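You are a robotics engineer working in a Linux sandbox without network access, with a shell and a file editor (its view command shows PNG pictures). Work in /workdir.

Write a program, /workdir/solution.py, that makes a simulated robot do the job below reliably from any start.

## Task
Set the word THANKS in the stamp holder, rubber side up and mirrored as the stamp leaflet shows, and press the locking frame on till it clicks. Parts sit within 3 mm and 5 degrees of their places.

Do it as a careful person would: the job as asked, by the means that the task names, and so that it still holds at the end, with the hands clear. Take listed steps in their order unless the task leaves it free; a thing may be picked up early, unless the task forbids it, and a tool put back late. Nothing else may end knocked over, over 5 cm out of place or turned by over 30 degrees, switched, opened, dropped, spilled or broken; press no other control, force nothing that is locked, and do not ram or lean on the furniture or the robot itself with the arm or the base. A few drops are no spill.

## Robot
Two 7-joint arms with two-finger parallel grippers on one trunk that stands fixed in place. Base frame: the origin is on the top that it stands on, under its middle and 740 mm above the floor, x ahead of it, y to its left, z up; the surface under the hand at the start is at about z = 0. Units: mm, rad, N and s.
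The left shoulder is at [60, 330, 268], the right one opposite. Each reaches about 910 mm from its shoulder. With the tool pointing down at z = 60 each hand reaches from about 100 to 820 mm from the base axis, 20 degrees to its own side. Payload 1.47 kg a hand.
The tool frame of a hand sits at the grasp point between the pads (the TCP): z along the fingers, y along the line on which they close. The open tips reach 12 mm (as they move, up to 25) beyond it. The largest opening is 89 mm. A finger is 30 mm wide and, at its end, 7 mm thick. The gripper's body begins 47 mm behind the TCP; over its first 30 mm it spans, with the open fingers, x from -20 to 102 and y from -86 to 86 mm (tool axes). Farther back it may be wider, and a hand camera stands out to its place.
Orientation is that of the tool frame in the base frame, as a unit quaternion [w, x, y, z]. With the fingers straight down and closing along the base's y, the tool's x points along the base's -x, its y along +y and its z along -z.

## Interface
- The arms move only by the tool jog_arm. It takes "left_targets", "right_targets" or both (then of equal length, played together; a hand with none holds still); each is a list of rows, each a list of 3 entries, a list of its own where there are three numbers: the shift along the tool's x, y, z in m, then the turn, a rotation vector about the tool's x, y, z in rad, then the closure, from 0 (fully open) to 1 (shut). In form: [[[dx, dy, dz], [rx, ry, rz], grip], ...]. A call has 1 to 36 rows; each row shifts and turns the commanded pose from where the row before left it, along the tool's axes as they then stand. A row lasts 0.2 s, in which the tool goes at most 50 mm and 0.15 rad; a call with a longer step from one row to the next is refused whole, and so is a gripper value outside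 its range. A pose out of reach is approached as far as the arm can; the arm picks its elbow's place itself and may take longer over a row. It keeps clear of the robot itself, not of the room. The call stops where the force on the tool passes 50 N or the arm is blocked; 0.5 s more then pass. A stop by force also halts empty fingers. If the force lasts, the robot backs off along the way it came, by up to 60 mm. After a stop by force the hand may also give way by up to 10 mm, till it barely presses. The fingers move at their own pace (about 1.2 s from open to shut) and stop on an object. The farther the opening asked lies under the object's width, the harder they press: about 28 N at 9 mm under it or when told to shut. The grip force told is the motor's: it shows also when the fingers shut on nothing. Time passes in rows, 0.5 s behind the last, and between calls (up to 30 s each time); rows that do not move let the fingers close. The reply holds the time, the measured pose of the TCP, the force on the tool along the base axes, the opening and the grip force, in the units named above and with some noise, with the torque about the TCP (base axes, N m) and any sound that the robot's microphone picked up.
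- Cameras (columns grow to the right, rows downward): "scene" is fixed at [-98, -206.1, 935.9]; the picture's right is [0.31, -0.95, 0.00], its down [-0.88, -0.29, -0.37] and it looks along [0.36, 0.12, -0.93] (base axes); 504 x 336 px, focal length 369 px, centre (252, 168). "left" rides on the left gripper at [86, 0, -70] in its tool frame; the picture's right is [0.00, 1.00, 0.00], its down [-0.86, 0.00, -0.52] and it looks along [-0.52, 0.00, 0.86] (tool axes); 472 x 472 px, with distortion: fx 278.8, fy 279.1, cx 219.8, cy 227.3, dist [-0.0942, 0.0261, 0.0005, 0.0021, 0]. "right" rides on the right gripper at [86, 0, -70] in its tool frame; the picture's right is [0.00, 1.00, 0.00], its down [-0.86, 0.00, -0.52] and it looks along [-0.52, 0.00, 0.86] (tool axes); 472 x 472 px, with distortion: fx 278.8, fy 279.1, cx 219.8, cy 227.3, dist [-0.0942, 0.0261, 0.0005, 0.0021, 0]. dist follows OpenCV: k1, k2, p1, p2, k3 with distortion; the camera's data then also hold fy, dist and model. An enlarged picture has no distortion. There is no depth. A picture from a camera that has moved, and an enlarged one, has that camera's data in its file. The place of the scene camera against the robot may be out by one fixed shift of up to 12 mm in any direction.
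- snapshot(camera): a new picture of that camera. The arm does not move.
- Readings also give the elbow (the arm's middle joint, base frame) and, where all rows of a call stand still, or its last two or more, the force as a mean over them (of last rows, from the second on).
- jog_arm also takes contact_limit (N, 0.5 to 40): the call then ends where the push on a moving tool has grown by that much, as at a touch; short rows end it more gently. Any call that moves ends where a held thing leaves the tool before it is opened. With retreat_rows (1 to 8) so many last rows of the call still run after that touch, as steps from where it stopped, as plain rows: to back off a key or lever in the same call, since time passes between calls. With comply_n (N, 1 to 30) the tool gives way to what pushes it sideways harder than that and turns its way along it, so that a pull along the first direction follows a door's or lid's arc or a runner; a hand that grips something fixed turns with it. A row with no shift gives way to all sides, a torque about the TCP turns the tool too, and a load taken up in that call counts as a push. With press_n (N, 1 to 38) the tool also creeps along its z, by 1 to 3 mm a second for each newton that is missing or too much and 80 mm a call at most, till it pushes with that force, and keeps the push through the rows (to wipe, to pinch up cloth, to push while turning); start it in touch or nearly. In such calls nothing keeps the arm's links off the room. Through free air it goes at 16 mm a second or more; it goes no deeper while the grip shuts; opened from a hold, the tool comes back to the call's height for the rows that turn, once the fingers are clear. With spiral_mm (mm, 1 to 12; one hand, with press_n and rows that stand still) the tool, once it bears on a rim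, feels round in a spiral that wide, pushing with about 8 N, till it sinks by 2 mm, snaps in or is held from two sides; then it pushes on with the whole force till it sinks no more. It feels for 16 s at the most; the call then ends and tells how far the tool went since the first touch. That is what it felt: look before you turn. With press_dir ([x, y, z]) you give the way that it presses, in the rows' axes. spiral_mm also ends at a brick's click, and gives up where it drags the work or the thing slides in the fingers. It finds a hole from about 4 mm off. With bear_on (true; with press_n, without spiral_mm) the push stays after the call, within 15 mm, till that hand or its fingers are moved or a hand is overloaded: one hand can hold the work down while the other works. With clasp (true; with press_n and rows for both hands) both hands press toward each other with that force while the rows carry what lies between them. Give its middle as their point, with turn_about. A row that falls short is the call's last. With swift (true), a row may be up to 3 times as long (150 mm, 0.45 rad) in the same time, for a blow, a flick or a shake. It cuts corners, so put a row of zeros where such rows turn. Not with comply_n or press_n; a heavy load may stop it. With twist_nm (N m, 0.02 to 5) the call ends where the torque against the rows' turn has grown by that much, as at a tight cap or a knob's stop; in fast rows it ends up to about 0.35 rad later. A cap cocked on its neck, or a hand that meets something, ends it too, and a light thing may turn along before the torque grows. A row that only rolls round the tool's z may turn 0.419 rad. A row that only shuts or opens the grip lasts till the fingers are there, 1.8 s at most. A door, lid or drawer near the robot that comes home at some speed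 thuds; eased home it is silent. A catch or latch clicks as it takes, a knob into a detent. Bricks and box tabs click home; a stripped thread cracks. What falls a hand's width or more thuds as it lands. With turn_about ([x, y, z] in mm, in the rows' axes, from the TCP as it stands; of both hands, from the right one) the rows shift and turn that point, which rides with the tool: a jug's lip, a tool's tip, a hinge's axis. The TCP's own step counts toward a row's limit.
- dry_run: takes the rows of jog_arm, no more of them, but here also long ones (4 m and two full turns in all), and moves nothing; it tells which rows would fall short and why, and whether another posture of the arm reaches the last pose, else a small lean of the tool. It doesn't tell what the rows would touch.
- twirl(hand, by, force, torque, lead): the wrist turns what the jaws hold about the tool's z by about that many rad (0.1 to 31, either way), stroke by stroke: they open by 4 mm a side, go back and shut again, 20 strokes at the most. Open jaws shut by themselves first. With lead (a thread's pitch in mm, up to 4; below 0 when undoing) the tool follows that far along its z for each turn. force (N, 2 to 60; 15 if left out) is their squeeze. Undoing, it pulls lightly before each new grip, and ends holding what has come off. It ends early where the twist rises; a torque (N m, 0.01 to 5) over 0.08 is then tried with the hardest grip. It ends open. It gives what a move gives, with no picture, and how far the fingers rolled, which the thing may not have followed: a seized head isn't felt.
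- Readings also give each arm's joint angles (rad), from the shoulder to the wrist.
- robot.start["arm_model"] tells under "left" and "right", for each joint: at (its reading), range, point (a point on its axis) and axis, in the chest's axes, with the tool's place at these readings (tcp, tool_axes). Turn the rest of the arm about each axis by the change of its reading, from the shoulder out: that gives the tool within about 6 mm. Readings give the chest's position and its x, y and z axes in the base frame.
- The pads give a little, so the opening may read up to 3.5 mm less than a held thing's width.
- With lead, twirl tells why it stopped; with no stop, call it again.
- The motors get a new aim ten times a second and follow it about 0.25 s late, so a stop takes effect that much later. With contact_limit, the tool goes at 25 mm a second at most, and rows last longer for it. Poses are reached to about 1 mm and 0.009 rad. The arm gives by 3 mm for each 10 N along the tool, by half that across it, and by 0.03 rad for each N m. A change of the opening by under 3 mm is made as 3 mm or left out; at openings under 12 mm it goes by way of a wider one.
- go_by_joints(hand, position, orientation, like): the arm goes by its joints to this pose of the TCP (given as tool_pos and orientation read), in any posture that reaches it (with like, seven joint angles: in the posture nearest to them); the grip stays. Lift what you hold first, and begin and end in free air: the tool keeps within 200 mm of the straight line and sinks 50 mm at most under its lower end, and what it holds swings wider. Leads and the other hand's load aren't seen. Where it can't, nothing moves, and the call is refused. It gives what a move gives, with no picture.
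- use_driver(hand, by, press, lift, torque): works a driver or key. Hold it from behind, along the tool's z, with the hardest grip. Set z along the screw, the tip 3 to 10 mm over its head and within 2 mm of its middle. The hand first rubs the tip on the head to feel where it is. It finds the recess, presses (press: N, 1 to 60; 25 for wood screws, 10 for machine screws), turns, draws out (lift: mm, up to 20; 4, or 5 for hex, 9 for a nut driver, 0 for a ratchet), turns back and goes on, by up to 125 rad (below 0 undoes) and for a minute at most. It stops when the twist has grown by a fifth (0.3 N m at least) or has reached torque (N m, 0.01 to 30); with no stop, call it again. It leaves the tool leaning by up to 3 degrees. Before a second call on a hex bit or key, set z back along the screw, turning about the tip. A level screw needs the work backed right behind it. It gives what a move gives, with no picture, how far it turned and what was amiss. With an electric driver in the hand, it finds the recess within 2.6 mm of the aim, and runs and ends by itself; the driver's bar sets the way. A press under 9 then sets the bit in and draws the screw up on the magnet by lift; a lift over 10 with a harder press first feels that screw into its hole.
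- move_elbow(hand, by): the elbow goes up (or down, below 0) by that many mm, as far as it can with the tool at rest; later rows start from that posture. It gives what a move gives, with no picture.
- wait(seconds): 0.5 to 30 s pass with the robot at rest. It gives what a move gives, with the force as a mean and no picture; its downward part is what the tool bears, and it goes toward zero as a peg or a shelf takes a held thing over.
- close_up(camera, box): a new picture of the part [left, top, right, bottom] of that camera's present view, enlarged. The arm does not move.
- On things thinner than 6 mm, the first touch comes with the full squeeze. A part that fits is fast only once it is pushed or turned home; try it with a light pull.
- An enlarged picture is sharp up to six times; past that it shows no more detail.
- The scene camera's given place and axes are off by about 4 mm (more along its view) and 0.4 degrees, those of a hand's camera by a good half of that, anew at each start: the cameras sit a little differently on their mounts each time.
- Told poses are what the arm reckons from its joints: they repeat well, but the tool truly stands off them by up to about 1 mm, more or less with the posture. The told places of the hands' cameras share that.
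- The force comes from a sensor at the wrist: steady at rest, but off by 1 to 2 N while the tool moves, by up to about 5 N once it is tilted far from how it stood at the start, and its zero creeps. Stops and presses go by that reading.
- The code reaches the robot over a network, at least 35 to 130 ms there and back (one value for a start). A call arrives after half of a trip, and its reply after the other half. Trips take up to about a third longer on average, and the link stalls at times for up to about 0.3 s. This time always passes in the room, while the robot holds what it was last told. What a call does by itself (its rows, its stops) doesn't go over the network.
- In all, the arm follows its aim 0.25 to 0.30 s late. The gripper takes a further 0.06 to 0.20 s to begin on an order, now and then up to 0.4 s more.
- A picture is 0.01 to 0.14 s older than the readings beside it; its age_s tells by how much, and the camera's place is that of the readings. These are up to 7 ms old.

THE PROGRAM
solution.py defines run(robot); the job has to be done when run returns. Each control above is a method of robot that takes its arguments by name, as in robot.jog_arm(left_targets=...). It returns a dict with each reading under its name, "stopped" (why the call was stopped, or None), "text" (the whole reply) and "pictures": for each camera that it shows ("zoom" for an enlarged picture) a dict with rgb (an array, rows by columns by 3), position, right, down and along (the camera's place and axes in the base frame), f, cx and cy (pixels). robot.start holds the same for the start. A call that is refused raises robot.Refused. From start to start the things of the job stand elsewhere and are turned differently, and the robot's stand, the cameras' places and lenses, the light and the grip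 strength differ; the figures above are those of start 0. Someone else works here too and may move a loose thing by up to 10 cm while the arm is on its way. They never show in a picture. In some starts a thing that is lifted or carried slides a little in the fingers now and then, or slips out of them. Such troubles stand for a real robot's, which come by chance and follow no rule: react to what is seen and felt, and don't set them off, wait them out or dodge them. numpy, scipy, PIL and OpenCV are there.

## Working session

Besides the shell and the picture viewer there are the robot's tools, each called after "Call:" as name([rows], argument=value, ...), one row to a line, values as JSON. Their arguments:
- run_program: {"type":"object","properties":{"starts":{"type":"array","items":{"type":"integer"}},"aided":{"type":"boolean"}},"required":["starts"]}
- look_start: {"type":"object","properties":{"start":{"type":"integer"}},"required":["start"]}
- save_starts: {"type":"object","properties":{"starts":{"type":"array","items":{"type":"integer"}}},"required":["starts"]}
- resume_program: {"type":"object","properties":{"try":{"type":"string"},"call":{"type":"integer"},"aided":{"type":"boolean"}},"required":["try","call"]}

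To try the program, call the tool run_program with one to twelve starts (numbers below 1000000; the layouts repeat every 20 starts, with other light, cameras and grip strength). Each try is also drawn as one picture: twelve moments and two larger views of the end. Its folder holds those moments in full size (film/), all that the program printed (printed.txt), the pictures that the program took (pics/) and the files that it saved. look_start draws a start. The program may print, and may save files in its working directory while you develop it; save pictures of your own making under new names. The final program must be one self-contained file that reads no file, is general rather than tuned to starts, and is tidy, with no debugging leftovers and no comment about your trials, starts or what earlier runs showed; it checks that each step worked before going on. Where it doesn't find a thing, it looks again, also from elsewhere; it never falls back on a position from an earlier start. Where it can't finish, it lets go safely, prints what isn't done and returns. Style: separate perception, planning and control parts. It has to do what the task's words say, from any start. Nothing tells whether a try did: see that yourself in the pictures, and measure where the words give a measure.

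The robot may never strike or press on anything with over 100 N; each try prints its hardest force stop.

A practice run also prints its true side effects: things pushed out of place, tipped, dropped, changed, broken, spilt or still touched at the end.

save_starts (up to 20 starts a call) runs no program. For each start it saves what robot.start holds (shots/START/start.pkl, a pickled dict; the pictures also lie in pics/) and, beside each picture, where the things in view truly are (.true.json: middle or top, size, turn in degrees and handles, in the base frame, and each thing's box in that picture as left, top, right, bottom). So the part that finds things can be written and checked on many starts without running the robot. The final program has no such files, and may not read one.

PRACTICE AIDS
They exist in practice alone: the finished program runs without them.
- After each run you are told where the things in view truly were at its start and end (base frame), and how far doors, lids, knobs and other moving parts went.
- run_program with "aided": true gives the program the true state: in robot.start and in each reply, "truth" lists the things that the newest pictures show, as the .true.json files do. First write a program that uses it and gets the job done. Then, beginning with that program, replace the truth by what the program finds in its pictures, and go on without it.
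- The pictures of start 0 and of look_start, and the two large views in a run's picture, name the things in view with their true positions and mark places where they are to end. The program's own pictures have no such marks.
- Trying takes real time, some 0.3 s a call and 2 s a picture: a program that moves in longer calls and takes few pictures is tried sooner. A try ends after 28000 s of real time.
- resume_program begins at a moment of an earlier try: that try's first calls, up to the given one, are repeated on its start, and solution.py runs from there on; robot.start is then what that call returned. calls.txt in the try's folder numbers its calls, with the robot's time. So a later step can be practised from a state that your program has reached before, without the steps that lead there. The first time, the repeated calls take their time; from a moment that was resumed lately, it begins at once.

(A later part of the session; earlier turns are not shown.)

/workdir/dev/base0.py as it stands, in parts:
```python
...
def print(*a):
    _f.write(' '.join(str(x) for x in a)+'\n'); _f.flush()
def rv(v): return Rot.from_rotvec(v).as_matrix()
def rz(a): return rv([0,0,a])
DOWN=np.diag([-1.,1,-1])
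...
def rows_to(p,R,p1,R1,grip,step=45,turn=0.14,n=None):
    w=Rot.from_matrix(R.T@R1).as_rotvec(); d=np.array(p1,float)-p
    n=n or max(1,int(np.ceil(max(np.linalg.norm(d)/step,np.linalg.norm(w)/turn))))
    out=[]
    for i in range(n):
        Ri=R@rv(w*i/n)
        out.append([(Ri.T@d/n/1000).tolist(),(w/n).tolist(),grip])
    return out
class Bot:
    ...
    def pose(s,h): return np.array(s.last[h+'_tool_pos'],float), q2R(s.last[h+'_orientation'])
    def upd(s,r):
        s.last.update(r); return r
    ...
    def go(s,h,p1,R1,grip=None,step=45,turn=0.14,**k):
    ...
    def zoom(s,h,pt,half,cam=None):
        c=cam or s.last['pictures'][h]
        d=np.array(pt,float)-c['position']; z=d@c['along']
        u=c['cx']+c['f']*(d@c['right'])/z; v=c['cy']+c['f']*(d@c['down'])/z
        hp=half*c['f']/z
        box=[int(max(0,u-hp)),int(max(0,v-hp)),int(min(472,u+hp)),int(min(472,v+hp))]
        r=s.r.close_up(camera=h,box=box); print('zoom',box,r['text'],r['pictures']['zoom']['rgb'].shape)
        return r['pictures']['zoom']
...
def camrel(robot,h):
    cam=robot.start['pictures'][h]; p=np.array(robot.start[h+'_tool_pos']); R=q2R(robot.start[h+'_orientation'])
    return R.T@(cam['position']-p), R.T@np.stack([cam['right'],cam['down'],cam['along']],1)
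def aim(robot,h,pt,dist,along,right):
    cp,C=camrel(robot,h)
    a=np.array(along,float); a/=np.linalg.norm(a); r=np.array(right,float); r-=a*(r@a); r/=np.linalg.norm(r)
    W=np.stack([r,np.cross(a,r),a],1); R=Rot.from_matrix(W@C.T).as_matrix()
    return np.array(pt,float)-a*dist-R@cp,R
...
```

Call:
run_program(starts=[19], aided=true)

```text
start 19: the program ran to its end; ended at 19 s after 19 calls; force stops 0; side effects: none; picture: runs/008_start19/film.png
truly, at the start (base frame, mm): pink letter peg middle [262.0, 147.0, 28.0], turned 83.0 degrees; yellow letter peg middle [416.0, -192.0, 28.0], turned -97.0 degrees; green letter peg middle [322.0, -139.0, 28.0], turned -87.0 degrees; blue letter peg middle [299.0, 131.0, 28.0], turned -3.0 degrees; orange letter peg middle [232.0, 75.0, 28.0], turned -164.0 degrees; purple letter peg middle [256.0, -164.0, 28.0], turned -161.0 degrees; locking frame middle [395.0, 0.0, 18.0], turned -88.0 degrees; stamp holder middle [309.0, 0.0, 21.0], turned -90.0 degrees; stamp project board middle [327.0, 0.0, 14.0], turned -90.0 degrees; stamp leaflet middle [584.0, 31.0, 133.0], turned -85.0 degrees
truly, at the end (base frame, mm): pink letter peg middle [262.0, 147.0, 28.0], turned 83.0 degrees; yellow letter peg middle [416.0, -192.0, 28.0], turned -97.0 degrees; green letter peg middle [322.0, -139.0, 28.0], turned -87.0 degrees; blue letter peg middle [299.0, 131.0, 28.0], turned -3.0 degrees; orange letter peg middle [232.0, 75.0, 28.0], turned -164.0 degrees; purple letter peg middle [256.0, -164.0, 28.0], turned -161.0 degrees; locking frame middle [395.0, 0.0, 18.0], turned -88.0 degrees; stamp holder middle [309.0, 0.0, 21.0], turned -90.0 degrees; stamp project board middle [327.0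, 0.0, 14.0], turned -90.0 degrees; stamp leaflet middle [584.0, 31.0, 133.0], turned -85.0 degrees
```

```bash
cd /workdir; R=runs/008_start19; tail -5 $R/log.txt; python3 - <<'E'
import pickle,numpy as np,cv2
idx=pickle.load(open('/workdir/runs/008_start19/idx.pkl','rb'))
out=[]
for k,((p,R),c) in enumerate(idx):
    if k==2: continue
    im=c['rgb'][:,:,::-1].copy()
    W=np.stack([c['right'],c['down'],c['along']])
    def pr(q):
        d=W@(p+R@np.array(q,float)-c['position']); return (int(round(c['cx']+c['f']*d[0]/d[2])),int(round(c['cy']+c['f']*d[1]/d[2])))
    ax=0 if abs(R[0,0])>0.7 else 1
    s=10 if k>=4 else 20
    ov=im.copy()
    for a in range(-120,141,s):
        q0=[0,0,-260];q1=[0,0,40];q0[ax]=q1[ax]=a
        cv2.line(ov,pr(q0),pr(q1),(0,0,255) if a==0 else (255,120,0),1)
    for z in range(-260,41,s):
        q0=[0,0,z];q1=[0,0,z];q0[ax]=-120;q1[ax]=140
        cv2.line(ov,pr(q0),pr(q1),(0,0,255) if z%100==0 else (255,120,0),1)
    out.append(cv2.addWeighted(im,.65,ov,.35,0)[::-1,::-1])
out.append(out[0]*0)
cv2.imwrite('/workdir/dev/a.png',np.vstack([np.hstack(out[:3]),np.hstack(out[3:6])]))
E
```

```text
[0, 0, 472, 472] 254.7 221.5 227.4 (472, 472, 3) ['position', 'right', 'down', 'along', 'f', 'cx', 'cy', 'age_s', 'rgb']
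[0, 0, 100, 100] 1122.1 973.7 1003.2 (472, 472, 3) ['position', 'right', 'down', 'along', 'f', 'cx', 'cy', 'age_s', 'rgb']
[372, 0, 472, 100] 1144.7 -651.0 1016.8 (472, 472, 3) ['position', 'right', 'down', 'along', 'f', 'cx', 'cy', 'age_s', 'rgb']
[0, 100, 200, 200] 605.8 515.0 414.4 (472, 472, 3) ['position', 'right', 'down', 'along', 'f', 'cx', 'cy', 'age_s', 'rgb']
[200, 200, 210, 210] 3836.4 440.0 543.3 (472, 472, 3) ['position', 'right', 'down', 'along', 'f', 'cx', 'cy', 'age_s', 'rgb']
```

View /workdir/dev/a.png

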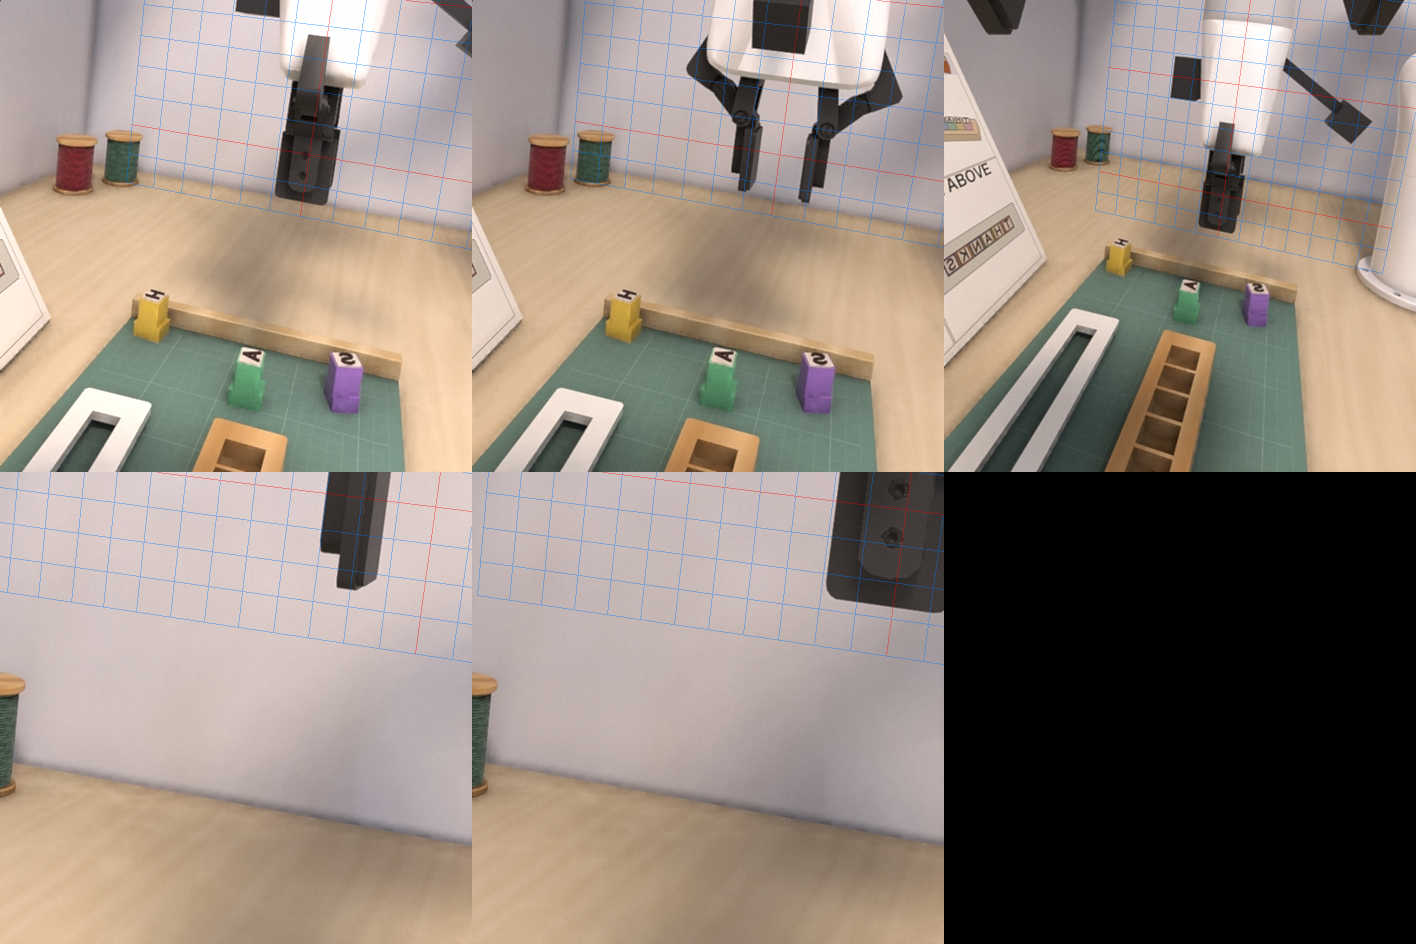

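```bash
cd /workdir; cat dev/base0.py > solution.py; cat >> solution.py <<'E'
def toolR(az,tilt=0): return rz(np.radians(az-180))@DOWN@rv([0,np.radians(tilt),0])
def run(robot):
    b=Bot(robot); idx=[]; T={}
    def note(r):
        for t in r.get('truth',[]): T[t['name']]=t
    note(robot.start)
    rel={h:camrel(robot,h) for h in ('left','right')}
    def shot(h,tag,box):
        r=robot.close_up(camera=h,box=[int(v) for v in box]); note(r); idx.append(dict(tag=tag,hand=h,pose=b.pose(h),box=box,truth=dict(T),opening=b.last[h+'_opening']))
    def at(h,tag,pt,half):
        p,R=b.pose(h); cp,C=rel[h]; d=(R@C).T@(np.array(pt,float)-p-R@cp)
        x=d[:2]/d[2]; r2=x@x; x=x*(1-0.0942*r2+0.0261*r2*r2)*278.8+[219.8,227.3]
        hp=min(236,max(half*278.8/d[2],30)); x=np.clip(x,hp,472-hp)
        shot(h,tag,[x[0]-hp,x[1]-hp,x[0]+hp,x[1]+hp])
    def both(P):
        n=max(len(rows_to(*b.pose(h),*P[h],0.)) for h in P)
        r=b.upd(robot.jog_arm(**{h+'_targets':rows_to(*b.pose(h),*P[h],0.,n=n) for h in P})); print('both',r['stopped'],[(np.round(b.pose(h)[0]-P[h][0],1),r[h+'_joint angles']) for h in P])
    both({h:aim(robot,h,[250,y,500],0,[np.sin(.26),0,-np.cos(.26)],[0,1,0]) for h,y in (('left',150),('right',-150))})
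    for h in ('left','right'):
        shot(h,'full',[0,0,472,472]); shot(h,'tile',[0,10,250,260]); shot(h,'tile',[222,10,472,260])
    for h in ('left','right'):
        for n,t in list(T.items()):
            if 'peg' in n: at(h,'far '+n,t['centre'],45)
            if 'holder' in n or 'frame' in n: at(h,'far '+n,t['centre'],110)
    H=np.array(T['stamp holder']['centre'])+[0,0,11]
    rng=np.random.default_rng(int(abs(robot.start['left_tool_pos'][1])*10))
    for h,s in (('right',-1),('left',1)):
        o='left' if h=='right' else 'right'
        both({o:(np.array([300,-s*420,330.]),DOWN),h:(np.array([H[0],H[1]+s*40,250.]),DOWN)})
        for az,tilt in ((180,31),(90,0),(0,10),(-90,15)):
            R=toolR(az,tilt); cp,C=rel[h]; ray=R@C@np.array([0,-0.25,1])
            b.go(h,H-R@cp-ray*200/-ray[2],R); at(h,'calib',H,100)
        b.go(h,[H[0],H[1],200],toolR(30)); az0=30
        for n,t in list(T.items()):
            if 'peg' in n and (t['centre'][1]>0)==(s>0):
                c=np.array(t['centre']); az=rng.uniform(-60,60) if c[0]<200 else rng.uniform(60,170) if c[0]>H[0]+50 else rng.uniform(-80,160)
                if abs(az-az0)>150: b.go(h,b.pose(h)[0],toolR((az+az0)/2))
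                az0=az
                R=toolR(az,35 if c[0]<120 else 0)
                b.go(h,c+[0,0,22]-R[:,2]*60+[0,0,10],R,0.62); at(h,'hover '+n,c,35)
                b.go(h,b.pose(h)[0]+[20,0,30],toolR(az))
        b.go(h,[H[0],H[1]+s*60,220],toolR(80),0.); b.go(h,[H[0],H[1]+s*150,280],toolR(180))
    pickle.dump(idx,open('idx.pkl','wb'))
E
```

```text
(no output)
```

Call:
run_program(starts=[0,1,2,3,4,5,6,7,8,9], aided=true)

```text
start 0: the program ran to its end; ended at 63 s after 65 calls; force stops 0; side effects: none; picture: runs/009_start0/film.png
truly, at the start (base frame, mm): pink letter peg middle [160.0, -160.0, 28.0], turned -108.0 degrees; yellow letter peg middle [291.0, -236.0, 18.0], turned 148.0 degrees; green letter peg middle [196.0, -110.0, 28.0], turned 7.0 degrees; blue letter peg middle [115.0, 30.0, 28.0], turned -9.0 degrees; orange letter peg middle [152.0, 72.0, 28.0], turned -5.0 degrees; purple letter peg middle [145.0, 128.0, 28.0], turned -120.0 degrees; locking frame middle [295.0, 0.0, 18.0], turned -88.0 degrees; stamp leaflet middle [479.0, 55.0, 133.0], turned -88.0 degrees; stamp holder middle [209.0, 0.0, 21.0], turned -90.0 degrees; stamp project board middle [227.0, 0.0, 14.0], turned -90.0 degrees; red twine spool middle [577.0, -530.0, 40.0], turned 90.0 degrees
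truly, at the end (base frame, mm): pink letter peg middle [201.0, -192.0, 28.0], turned -105.0 degrees; yellow letter peg middle [291.0, -236.0, 18.0], turned 148.0 degrees; green letter peg middle [196.0, -110.0, 28.0], turned 7.0 degrees; blue letter peg middle [115.0, 30.0, 28.0], turned -9.0 degrees; orange letter peg middle [152.0, 72.0, 28.0], turned -5.0 degrees; purple letter peg middle [145.0, 128.0, 28.0], turned -120.0 degrees; locking frame middle [295.0, 0.0, 18.0], turned -88.0 degrees; stamp holder middle [209.0, 0.0, 21.0], turned -90.0 degrees; stamp project board middle [227.0, 0.0, 14.0], turned -90.0 degrees; stamp leaflet middle [479.0, 55.0, 133.0], turned -88.0 degrees; red twine spool middle [577.0, -530.0, 40.0], turned 90.0 degrees

start 1: the program ran to its end; ended at 91 s after 67 calls; force stops 0; side effects: none; picture: runs/009_start1/film.png
truly, at the start (base frame, mm): pink letter peg middle [248.0, 56.0, 28.0], turned 174.0 degrees; yellow letter peg middle [399.0, -41.0, 28.0], turned -9.0 degrees; green letter peg middle [223.0, 162.0, 28.0], turned 153.0 degrees; blue letter peg middle [218.0, 213.0, 28.0], turned -35.0 degrees; orange letter peg middle [343.0, 296.0, 28.0], turned 84.0 degrees; purple letter peg middle [321.0, -78.0, 28.0], turned -85.0 degrees; locking frame middle [395.0, 100.0, 18.0], turned -88.0 degrees; stamp leaflet middle [564.0, -8.0, 133.0], turned -91.0 degrees; stamp holder middle [309.0, 100.0, 21.0], turned -90.0 degrees; stamp project board middle [327.0, 100.0, 14.0], turned -90.0 degrees; purple scrapbook album middle [617.0, 675.0, 48.0], turned -95.0 degrees; grey scrapbook album middle [617.0, 675.0, 16.0], turned -87.0 degrees
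truly, at the end (base frame, mm): pink letter peg middle [248.0, 56.0, 28.0], turned 174.0 degrees; yellow letter peg middle [399.0, -41.0, 28.0], turned -9.0 degrees; green letter peg middle [223.0, 162.0, 28.0], turned 153.0 degrees; blue letter peg middle [218.0, 213.0, 28.0], turned -35.0 degrees; orange letter peg middle [343.0, 296.0, 28.0], turned 84.0 degrees; purple letter peg middle [321.0, -78.0, 28.0], turned -85.0 degrees; locking frame middle [395.0, 100.0, 18.0], turned -88.0 degrees; stamp holder middle [309.0, 100.0, 21.0], turned -90.0 degrees; stamp project board middle [327.0, 100.0, 14.0], turned -90.0 degrees; stamp leaflet middle [564.0, -8.0, 133.0], turned -91.0 degrees

start 2: the program ran to its end; ended at 70 s after 66 calls; force stops 0; side effects: none; picture: runs/009_start2/film.png
truly, at the start (base frame, mm): pink letter peg middle [238.0, 131.0, 28.0], turned -51.0 degrees; yellow letter peg middle [424.0, -136.0, 28.0], turned 131.0 degrees; green letter peg middle [174.0, -141.0, 11.0], turned -112.0 degrees; blue letter peg middle [240.0, 27.0, 28.0], turned -30.0 degrees; orange letter peg middle [177.0, -7.0, 10.0], turned -78.0 degrees; purple letter peg middle [223.0, -95.0, 28.0], turned -51.0 degrees; locking frame middle [395.0, 0.0, 18.0], turned -88.0 degrees; stamp leaflet middle [567.0, -59.0, 133.0], turned -91.0 degrees; stamp holder middle [309.0, 0.0, 21.0], turned -90.0 degrees; stamp project board middle [327.0, 0.0, 14.0], turned -90.0 degrees
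truly, at the end (base frame, mm): pink letter peg middle [238.0, 131.0, 28.0], turned -51.0 degrees; yellow letter peg middle [424.0, -136.0, 28.0], turned 131.0 degrees; green letter peg middle [174.0, -141.0, 11.0], turned -112.0 degrees; blue letter peg middle [240.0, 27.0, 28.0], turned -30.0 degrees; orange letter peg middle [177.0, -7.0, 10.0], turned -78.0 degrees; purple letter peg middle [223.0, -95.0, 28.0], turned -51.0 degrees; locking frame middle [395.0, 0.0, 18.0], turned -88.0 degrees; stamp holder middle [309.0, 0.0, 21.0], turned -90.0 degrees; stamp project board middle [327.0, 0.0, 14.0], turned -90.0 degrees; stamp leaflet middle [567.0, -59.0, 133.0], turned -91.0 degrees

start 3: the program ran to its end; ended at 62 s after 65 calls; force stops 0; side effects: none; picture: runs/009_start3/film.png
truly, at the start (base frame, mm): pink letter peg middle [177.0, 207.0, 10.0], turned -80.0 degrees; yellow letter peg middle [414.0, -144.0, 28.0], turned 13.0 degrees; green letter peg middle [304.0, -137.0, 28.0], turned -114.0 degrees; blue letter peg middle [349.0, 121.0, 28.0], turned 144.0 degrees; orange letter peg middle [252.0, -87.0, 28.0], turned -74.0 degrees; purple letter peg middle [223.0, -40.0, 28.0], turned 132.0 degrees; locking frame middle [395.0, 0.0, 18.0], turned -88.0 degrees; stamp leaflet middle [567.0, 1.0, 133.0], turned -90.0 degrees; stamp holder middle [309.0, 0.0, 21.0], turned -90.0 degrees; stamp project board middle [327.0, 0.0, 14.0], turned -90.0 degrees
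truly, at the end (base frame, mm): pink letter peg middle [177.0, 207.0, 10.0], turned -80.0 degrees; yellow letter peg middle [414.0, -144.0, 28.0], turned 13.0 degrees; green letter peg middle [304.0, -137.0, 28.0], turned -114.0 degrees; blue letter peg middle [349.0, 121.0, 28.0], turned 144.0 degrees; orange letter peg middle [240.0, -142.0, 28.0], turned -63.0 degrees; purple letter peg middle [223.0, -40.0, 28.0], turned 132.0 degrees; locking frame middle [395.0, 0.0, 18.0], turned -88.0 degrees; stamp holder middle [309.0, 0.0, 21.0], turned -90.0 degrees; stamp project board middle [327.0, 0.0, 14.0], turned -90.0 degrees; stamp leaflet middle [567.0, 1.0, 133.0], turned -90.0 degrees

start 4: the program ran to its end; ended at 64 s after 65 calls; force stops 0; side effects: none; picture: runs/009_start4/film.png
truly, at the start (base frame, mm): pink letter peg middle [257.0, 75.0, 28.0], turned 113.0 degrees; yellow letter peg middle [359.0, -265.0, 18.0], turned -168.0 degrees; green letter peg middle [220.0, -169.0, 28.0], turned -167.0 degrees; blue letter peg middle [318.0, 176.0, 28.0], turned -64.0 degrees; orange letter peg middle [302.0, 118.0, 28.0], turned 9.0 degrees; purple letter peg middle [322.0, -127.0, 28.0], turned 78.0 degrees; locking frame middle [410.0, -66.0, 18.0], turned 85.0 degrees; stamp leaflet middle [586.0, -75.0, 133.0], turned -81.0 degrees; stamp holder middle [309.0, 0.0, 21.0], turned -90.0 degrees; stamp project board middle [327.0, 0.0, 14.0], turned -90.0 degrees
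truly, at the end (base frame, mm): pink letter peg middle [257.0, 75.0, 28.0], turned 113.0 degrees; yellow letter peg middle [359.0, -265.0, 18.0], turned -168.0 degrees; green letter peg middle [220.0, -169.0, 28.0], turned -167.0 degrees; blue letter peg middle [318.0, 176.0, 28.0], turned -64.0 degrees; orange letter peg middle [302.0, 118.0, 28.0], turned 9.0 degrees; purple letter peg middle [322.0, -127.0, 28.0], turned 78.0 degrees; locking frame middle [410.0, -66.0, 18.0], turned 85.0 degrees; stamp holder middle [309.0, 0.0, 21.0], turned -90.0 degrees; stamp project board middle [327.0, 0.0, 14.0], turned -90.0 degrees; stamp leaflet middle [586.0, -75.0, 133.0], turned -81.0 degrees

start 5: the program ran to its end; ended at 58 s after 65 calls; force stops 0; side effects: none; picture: runs/009_start5/film.png
truly, at the start (base frame, mm): pink letter peg middle [255.0, -87.0, 28.0], turned 171.0 degrees; yellow letter peg middle [396.0, -191.0, 28.0], turned -16.0 degrees; green letter peg middle [223.0, 64.0, 28.0], turned -82.0 degrees; blue letter peg middle [221.0, -35.0, 28.0], turned 32.0 degrees; orange letter peg middle [344.0, 73.0, 28.0], turned 2.0 degrees; purple letter peg middle [266.0, -163.0, 28.0], turned 55.0 degrees; locking frame middle [395.0, -50.0, 18.0], turned -88.0 degrees; stamp holder middle [309.0, -50.0, 21.0], turned -90.0 degrees; stamp leaflet middle [580.0, -12.0, 133.0], turned -86.0 degrees; stamp project board middle [327.0, -50.0, 14.0], turned -90.0 degrees
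truly, at the end (base frame, mm): pink letter peg middle [255.0, -87.0, 28.0], turned 171.0 degrees; yellow letter peg middle [396.0, -191.0, 28.0], turned -16.0 degrees; green letter peg middle [223.0, 64.0, 28.0], turned -82.0 degrees; blue letter peg middle [221.0, -35.0, 28.0], turned 32.0 degrees; orange letter peg middle [344.0, 73.0, 28.0], turned 2.0 degrees; purple letter peg middle [266.0, -163.0, 28.0], turned 55.0 degrees; locking frame middle [395.0, -50.0, 18.0], turned -88.0 degrees; stamp holder middle [309.0, -50.0, 21.0], turned -90.0 degrees; stamp project board middle [327.0, -50.0, 14.0], turned -90.0 degrees; stamp leaflet middle [580.0, -12.0, 133.0], turned -86.0 degrees

start 6: the program ran to its end; ended at 62 s after 66 calls; force stops 0; side effects: none; picture: runs/009_start6/film.png
truly, at the start (base frame, mm): pink letter peg middle [221.0, -118.0, 28.0], turned -93.0 degrees; yellow letter peg middle [370.0, -144.0, 28.0], turned 161.0 degrees; green letter peg middle [292.0, -156.0, 28.0], turned 135.0 degrees; blue letter peg middle [233.0, -12.0, 28.0], turned 19.0 degrees; orange letter peg middle [251.0, 191.0, 28.0], turned -32.0 degrees; purple letter peg middle [244.0, 58.0, 28.0], turned 138.0 degrees; locking frame middle [395.0, 0.0, 18.0], turned -88.0 degrees; stamp leaflet middle [590.0, 9.0, 133.0], turned -88.0 degrees; stamp holder middle [309.0, 0.0, 21.0], turned -90.0 degrees; stamp project board middle [327.0, 0.0, 14.0], turned -90.0 degrees
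truly, at the end (base frame, mm): pink letter peg middle [221.0, -118.0, 28.0], turned -93.0 degrees; yellow letter peg middle [370.0, -144.0, 28.0], turned 161.0 degrees; green letter peg middle [292.0, -156.0, 28.0], turned 135.0 degrees; blue letter peg middle [233.0, -12.0, 28.0], turned 19.0 degrees; orange letter peg middle [251.0, 191.0, 28.0], turned -32.0 degrees; purple letter peg middle [244.0, 58.0, 28.0], turned 138.0 degrees; locking frame middle [395.0, 0.0, 18.0], turned -88.0 degrees; stamp holder middle [309.0, 0.0, 21.0], turned -90.0 degrees; stamp project board middle [327.0, 0.0, 14.0], turned -90.0 degrees; stamp leaflet middle [590.0, 9.0, 133.0], turned -88.0 degrees

start 7: the program ran to its end; ended at 68 s after 66 calls; force stops 0; side effects: none; picture: runs/009_start7/film.png
truly, at the start (base frame, mm): pink letter peg middle [270.0, 173.0, 28.0], turned -62.0 degrees; yellow letter peg middle [333.0, -173.0, 28.0], turned 109.0 degrees; green letter peg middle [70.0, 63.0, 11.0], turned -105.0 degrees; blue letter peg middle [129.0, 152.0, 28.0], turned 24.0 degrees; orange letter peg middle [65.0, -51.0, 11.0], turned 132.0 degrees; purple letter peg middle [142.0, -110.0, 28.0], turned -14.0 degrees; locking frame middle [305.0, -29.0, 18.0], turned -108.0 degrees; stamp leaflet middle [489.0, -46.0, 133.0], turned -87.0 degrees; stamp holder middle [209.0, 0.0, 21.0], turned -90.0 degrees; stamp project board middle [227.0, 0.0, 14.0], turned -90.0 degrees; purple scrapbook album middle [517.0, 575.0, 48.0], turned -95.0 degrees; grey scrapbook album middle [517.0, 575.0, 16.0], turned -87.0 degrees
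truly, at the end (base frame, mm): pink letter peg middle [270.0, 173.0, 28.0], turned -62.0 degrees; yellow letter peg middle [333.0, -173.0, 28.0], turned 109.0 degrees; green letter peg middle [70.0, 63.0, 11.0], turned -105.0 degrees; blue letter peg middle [129.0, 152.0, 28.0], turned 24.0 degrees; orange letter peg middle [65.0, -51.0, 11.0], turned 132.0 degrees; purple letter peg middle [142.0, -110.0, 28.0], turned -14.0 degrees; locking frame middle [305.0, -29.0, 18.0], turned -108.0 degrees; stamp holder middle [209.0, 0.0, 21.0], turned -90.0 degrees; stamp project board middle [227.0, 0.0, 14.0], turned -90.0 degrees; stamp leaflet middle [489.0, -46.0, 133.0], turned -87.0 degrees; red twine spool middle [577.0, -530.0, 40.0], turned 90.0 degrees

start 8: the program ran to its end; ended at 65 s after 66 calls; force stops 0; side effects: none; picture: runs/009_start8/film.png
truly, at the start (base frame, mm): pink letter peg middle [217.0, 92.0, 28.0], turned 82.0 degrees; yellow letter peg middle [347.0, -319.0, 18.0], turned -150.0 degrees; green letter peg middle [324.0, 89.0, 28.0], turned 147.0 degrees; blue letter peg middle [170.0, -85.0, 10.0], turned -92.0 degrees; orange letter peg middle [168.0, -158.0, 11.0], turned 98.0 degrees; purple letter peg middle [249.0, -19.0, 28.0], turned -160.0 degrees; locking frame middle [383.0, -40.0, 18.0], turned 91.0 degrees; stamp leaflet middle [567.0, -53.0, 133.0], turned -92.0 degrees; stamp holder middle [309.0, -50.0, 21.0], turned -90.0 degrees; stamp project board middle [327.0, -50.0, 14.0], turned -90.0 degrees
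truly, at the end (base frame, mm): pink letter peg middle [217.0, 92.0, 28.0], turned 82.0 degrees; yellow letter peg middle [347.0, -319.0, 18.0], turned -150.0 degrees; green letter peg middle [324.0, 89.0, 28.0], turned 147.0 degrees; blue letter peg middle [170.0, -85.0, 10.0], turned -92.0 degrees; orange letter peg middle [168.0, -158.0, 11.0], turned 98.0 degrees; purple letter peg middle [249.0, -19.0, 28.0], turned -160.0 degrees; locking frame middle [383.0, -40.0, 18.0], turned 91.0 degrees; stamp holder middle [309.0, -50.0, 21.0], turned -90.0 degrees; stamp project board middle [327.0, -50.0, 14.0], turned -90.0 degrees; stamp leaflet middle [567.0, -53.0, 133.0], turned -92.0 degrees

start 9: the program ran to its end; ended at 65 s after 65 calls; force stops 0; side effects: none; picture: runs/009_start9/film.png
truly, at the start (base frame, mm): pink letter peg middle [139.0, -46.0, 28.0], turned 12.0 degrees; yellow letter peg middle [297.0, -122.0, 28.0], turned -125.0 degrees; green letter peg middle [142.0, 157.0, 28.0], turned -11.0 degrees; blue letter peg middle [58.0, -98.0, 10.0], turned 30.0 degrees; orange letter peg middle [205.0, 143.0, 28.0], turned 149.0 degrees; purple letter peg middle [126.0, 10.0, 28.0], turned -152.0 degrees; locking frame middle [295.0, 0.0, 18.0], turned -88.0 degrees; stamp leaflet middle [482.0, -91.0, 133.0], turned -92.0 degrees; stamp holder middle [209.0, 0.0, 21.0], turned -90.0 degrees; stamp project board middle [227.0, 0.0, 14.0], turned -90.0 degrees
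truly, at the end (base frame, mm): pink letter peg middle [139.0, -46.0, 28.0], turned 12.0 degrees; yellow letter peg middle [297.0, -122.0, 28.0], turned -125.0 degrees; green letter peg middle [142.0, 157.0, 28.0], turned -11.0 degrees; blue letter peg middle [58.0, -98.0, 10.0], turned 30.0 degrees; orange letter peg middle [205.0, 143.0, 28.0], turned 149.0 degrees; purple letter peg middle [126.0, 10.0, 28.0], turned -152.0 degrees; locking frame middle [295.0, 0.0, 18.0], turned -88.0 degrees; stamp holder middle [209.0, 0.0, 21.0], turned -90.0 degrees; stamp project board middle [227.0, 0.0, 14.0], turned -90.0 degrees; stamp leaflet middle [482.0, -91.0, 133.0], turned -92.0 degrees; red twine spool middle [577.0, -530.0, 40.0], turned 90.0 degrees
```

```bash
cd /workdir
cat > dev/data.py <<'E'
import pickle,glob,json,cv2,numpy as np
def load_pic(f):
    d=json.load(open(f[:-4]+'.json')); d={k:(np.array(v) if isinstance(v,list) else v) for k,v in d.items()}
    d['rgb']=cv2.imread(f)[:,:,::-1].copy(); d['file']=f; return d
def load(run):
    idx=pickle.load(open(run+'/idx.pkl','rb')); fs=sorted(glob.glob(run+'/pics/*zoom.png')); assert len(fs)==len(idx)
    for e,f in zip(idx,fs): e['pic']=load_pic(f)
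    return idx
RUNS=sorted(glob.glob('/workdir/runs/009_start*')+glob.glob('/workdir/runs/010_start*'),key=lambda s:int(s.split('start')[-1]))
def mont(ims,cols,size,out='/workdir/dev/a.png',labels=None):
    o=[]
    for i,im in enumerate(ims):
        if im.ndim==2: im=np.dstack([im]*3)
        s=size/im.shape[1]; im=cv2.resize(im,None,fx=s,fy=s,interpolation=cv2.INTER_AREA if s<1 else cv2.INTER_CUBIC)[:,:size,::-1].copy()
        if labels: cv2.putText(im,str(labels[i]),(3,12),0,0.4,(255,255,255),1)
        o.append(im)
    hh=max(i.shape[0] for i in o); o=[np.pad(i,((0,hh-i.shape[0]),(0,size-i.shape[1]),(0,0))) for i in o]
    o+=[o[0]*0]*(-len(o)%cols)
    cv2.imwrite(out,np.vstack([np.hstack(o[i:i+cols]) for i in range(0,len(o),cols)]))
E
cd dev; python3 -c "
from data import *
ims=[]
for r in RUNS:
    ims+=[e['pic']['rgb'][:330] for e in load(r) if e['tag']=='full']
mont(ims,4,380)
"; grep -h '^go' ../runs/009*/log.txt | awk '{print}' | python3 -c "
import sys,re
for l in sys.stdin:
    e=[float(x) for x in re.search(r'err \[(.*?)\]',l).group(1).split()]
    if max(map(abs,e))>4: print(l[:210].rstrip())
" | head -12
```

```text
go left [160.6   0.3 148.3] err [ 27.07 -15.4    7.75] [-0.0864  0.0832  0.9166] stop None F [-0.2, 0.2, 0.1] op 88.7 q [0.108, 2.058, 2.227, 2.361, -1.541, 2.433, -3.065] []
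go left [209.3  58.4 142.2] err [-22.8  -72.57  14.51] [0.0408 0.2465 2.4692] stop None F [-0.4, -0.3, -0.1] op 88.7 q [0.115, 2.049, 2.227, 2.353, -1.529, 2.435, -3.063] []
go left [209.   0. 200.] err [-23.  -12.5 -42.1] [ 0.0247 -0.0767  0.3883] stop None F [0.0, -0.3, 0.0] op 88.7 q [0.112, 2.049, 2.231, 2.358, -1.522, 2.436, -3.06] []
go left [ 84.   44.9 109.1] err [100.31 -56.52  49.85] [-0.1637  0.5564  1.3114] stop None F [-0.1, -0.1, -0.1] op 34.1 q [0.113, 2.046, 2.232, 2.36, -1.515, 2.435, -3.058] []
go left [204.3 -11.6 189. ] err [-19.9   1.  -30.3] [-0.015  -0.0853  1.3551] stop None F [-0.2, -0.2, 0.4] op 34.1 q [0.112, 2.047, 2.232, 2.363, -1.511, 2.435, -3.056] []
go left [152.  72. 120.] err [ 30.9 -81.8  39.8] [-0.0223 -0.0854  1.5081] stop None F [0.0, -0.2, 0.1] op 34.1 q [0.112, 2.044, 2.234, 2.365, -1.506, 2.435, -3.06] []
go left [202.9  -9.8 189.8] err [-21.2  -0.3 -29.9] [-0.0237 -0.0825  1.4992] stop None F [0.1, -0.4, 0.0] op 34.1 q [0.124, 2.056, 2.243, 2.365, -1.513, 2.447, -3.065] []
go left [145. 128. 120.] err [  35.2 -136.4   40.9] [-0.0158 -0.0846  1.3094] stop None F [0.0, -0.3, 0.1] op 34.1 q [0.124, 2.054, 2.244, 2.37, -1.504, 2.447, -3.056] []
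go left [200.2  -8.4 190.9] err [-20.   -0.2 -30.2] [-0.0074 -0.0863  1.2986] stop None F [-0.2, -0.3, -0.2] op 34.1 q [0.127, 2.049, 2.243, 2.361, -1.499, 2.449, -3.063] []
go left [261.2  -0.6 148.3] err [ 39.53 -19.58  10.23] [-0.1163  0.1134  1.2795] stop None F [-0.3, 0.0, 0.7] op 88.8 q [-0.159, 1.885, 2.124, 2.185, -1.553, 2.224, -3.065] []
go left [308.4  57.8 142.2] err [ -7.58 -78.04  16.36] [0.0133 0.3361 2.8339] stop None F [-0.1, 0.1, 0.3] op 88.8 q [-0.157, 1.88, 2.122, 2.183, -1.553, 2.225, -3.063] []
go left [309.   0. 200.] err [ -8.2 -20.2 -41.4] [ 0.0081 -0.0381  0.7605] stop None F [-0.1, 0.1, 0.4] op 88.8 q [-0.157, 1.88, 2.122, 2.183, -1.553, 2.225, -3.063] []Exception ignored on flushing sys.stdout:
BrokenPipeError: [Errno 32] Broken pipe
```

View /workdir/dev/a.png

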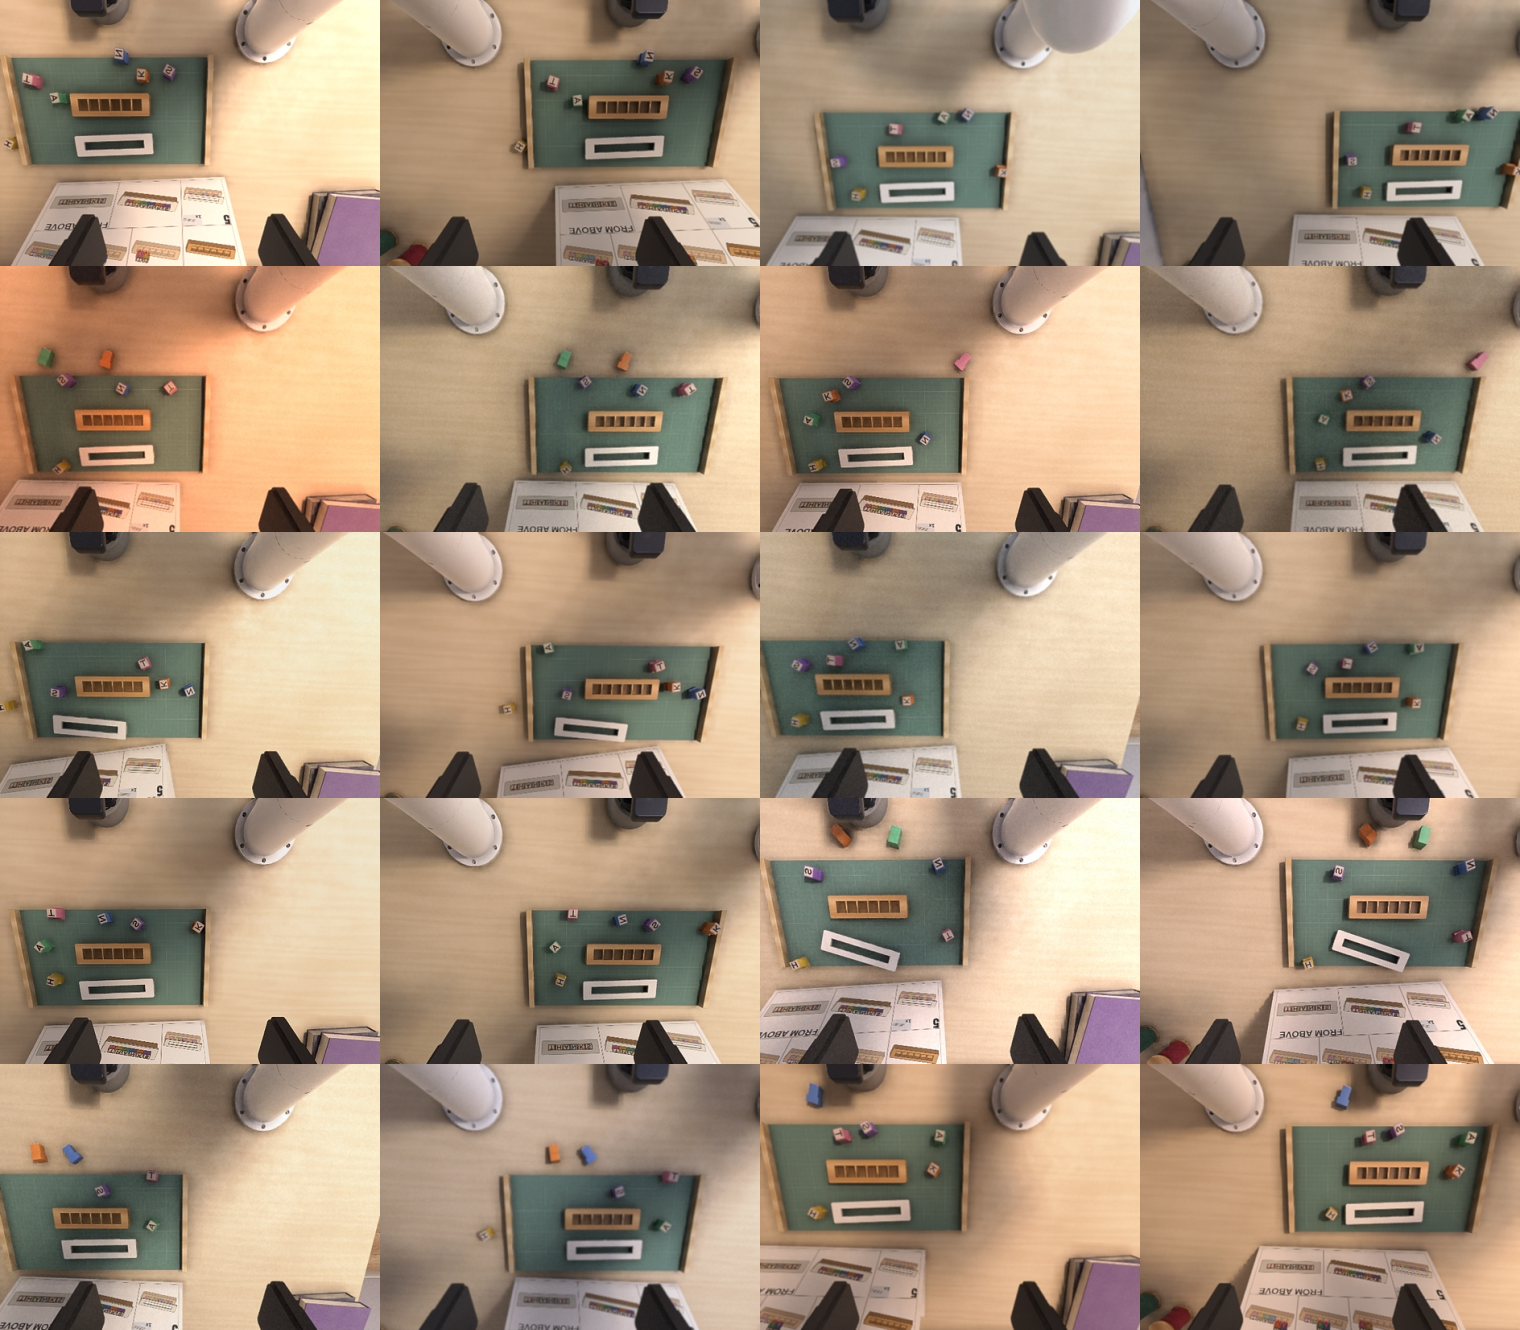

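```bash
cd /workdir/dev
python3 - <<'E'
from data import *
fs=sorted(glob.glob('../runs/004_start19/pics/*zoom.png'))
def rect(c,o,yaw,z,hx,hy,s):
    u,v=np.meshgrid(np.arange(-hx*s,hx*s+1)/s,-np.arange(-hy*s,hy*s+1)/s)
    a=np.radians(yaw); P=np.stack([o[0]+u*np.cos(a)-v*np.sin(a),o[1]+u*np.sin(a)+v*np.cos(a),u*0+z],-1)-c['position']
    d=P@c['along']; return cv2.remap(c['rgb'],(c['cx']+c['f']*(P@c['right'])/d).astype('f4'),(c['cy']+c['f']*(P@c['down'])/d).astype('f4'),cv2.INTER_CUBIC)
T={'H':(416,-192,-97),'A':(322,-139,-87),'S':(256,-164,-161),'K':(232,75,-164),'N':(299,131,-3),'T':(262,147,83)}
out=[];keep={}
for f,(L,(x,y,yaw)) in zip(fs[4:],T.items()):
    c=load_pic(f); o=np.array([x,y],float); s=20
    for it in range(3):
        im=rect(c,o,yaw,45.,12,12,s); m=(im.min(2)>140).astype('u1')
        cs=max(cv2.findContours(m,0,1)[0],key=cv2.contourArea); (cx,cy),(w,h),an=cv2.minAreaRect(cs)
        if an>45: an-=90; w,h=h,w
        a=np.radians(yaw); du,dv=(cx-12*s)/s,-(cy-12*s)/s
        o+=[du*np.cos(a)-dv*np.sin(a),du*np.sin(a)+dv*np.cos(a)]; yaw-=an
    print(L,o.round(2),round(yaw,1),round(w/s,2),round(h/s,2))
    im=rect(c,o,yaw,46.,11,11,s); keep[L]=im.copy(); ov=im.copy()
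    for k in range(-10,11,2):
        cv2.line(ov,(11*s+k*s,0),(11*s+k*s,440),(255,0,0) if k==0 else (0,160,255),1); cv2.line(ov,(0,11*s+k*s),(440,11*s+k*s),(255,0,0) if k==0 else (0,160,255),1)
    out.append(cv2.addWeighted(im,.6,ov,.4,0))
pickle.dump(keep,open('letters.pkl','wb'))
mont(out,3,441)
E
```

```text
H [ 419.93 -189.79] -96.7 17.6 15.6
A [ 325.38 -137.1 ] -87.0 17.65 15.7
S [ 259.68 -161.94] -161.0 17.7 15.7
K [235.64  76.76] -163.7 17.6 15.6
N [302.53 133.37] -3.0 17.8 15.8
T [265.51 149.14] 83.0 17.7 15.75
```

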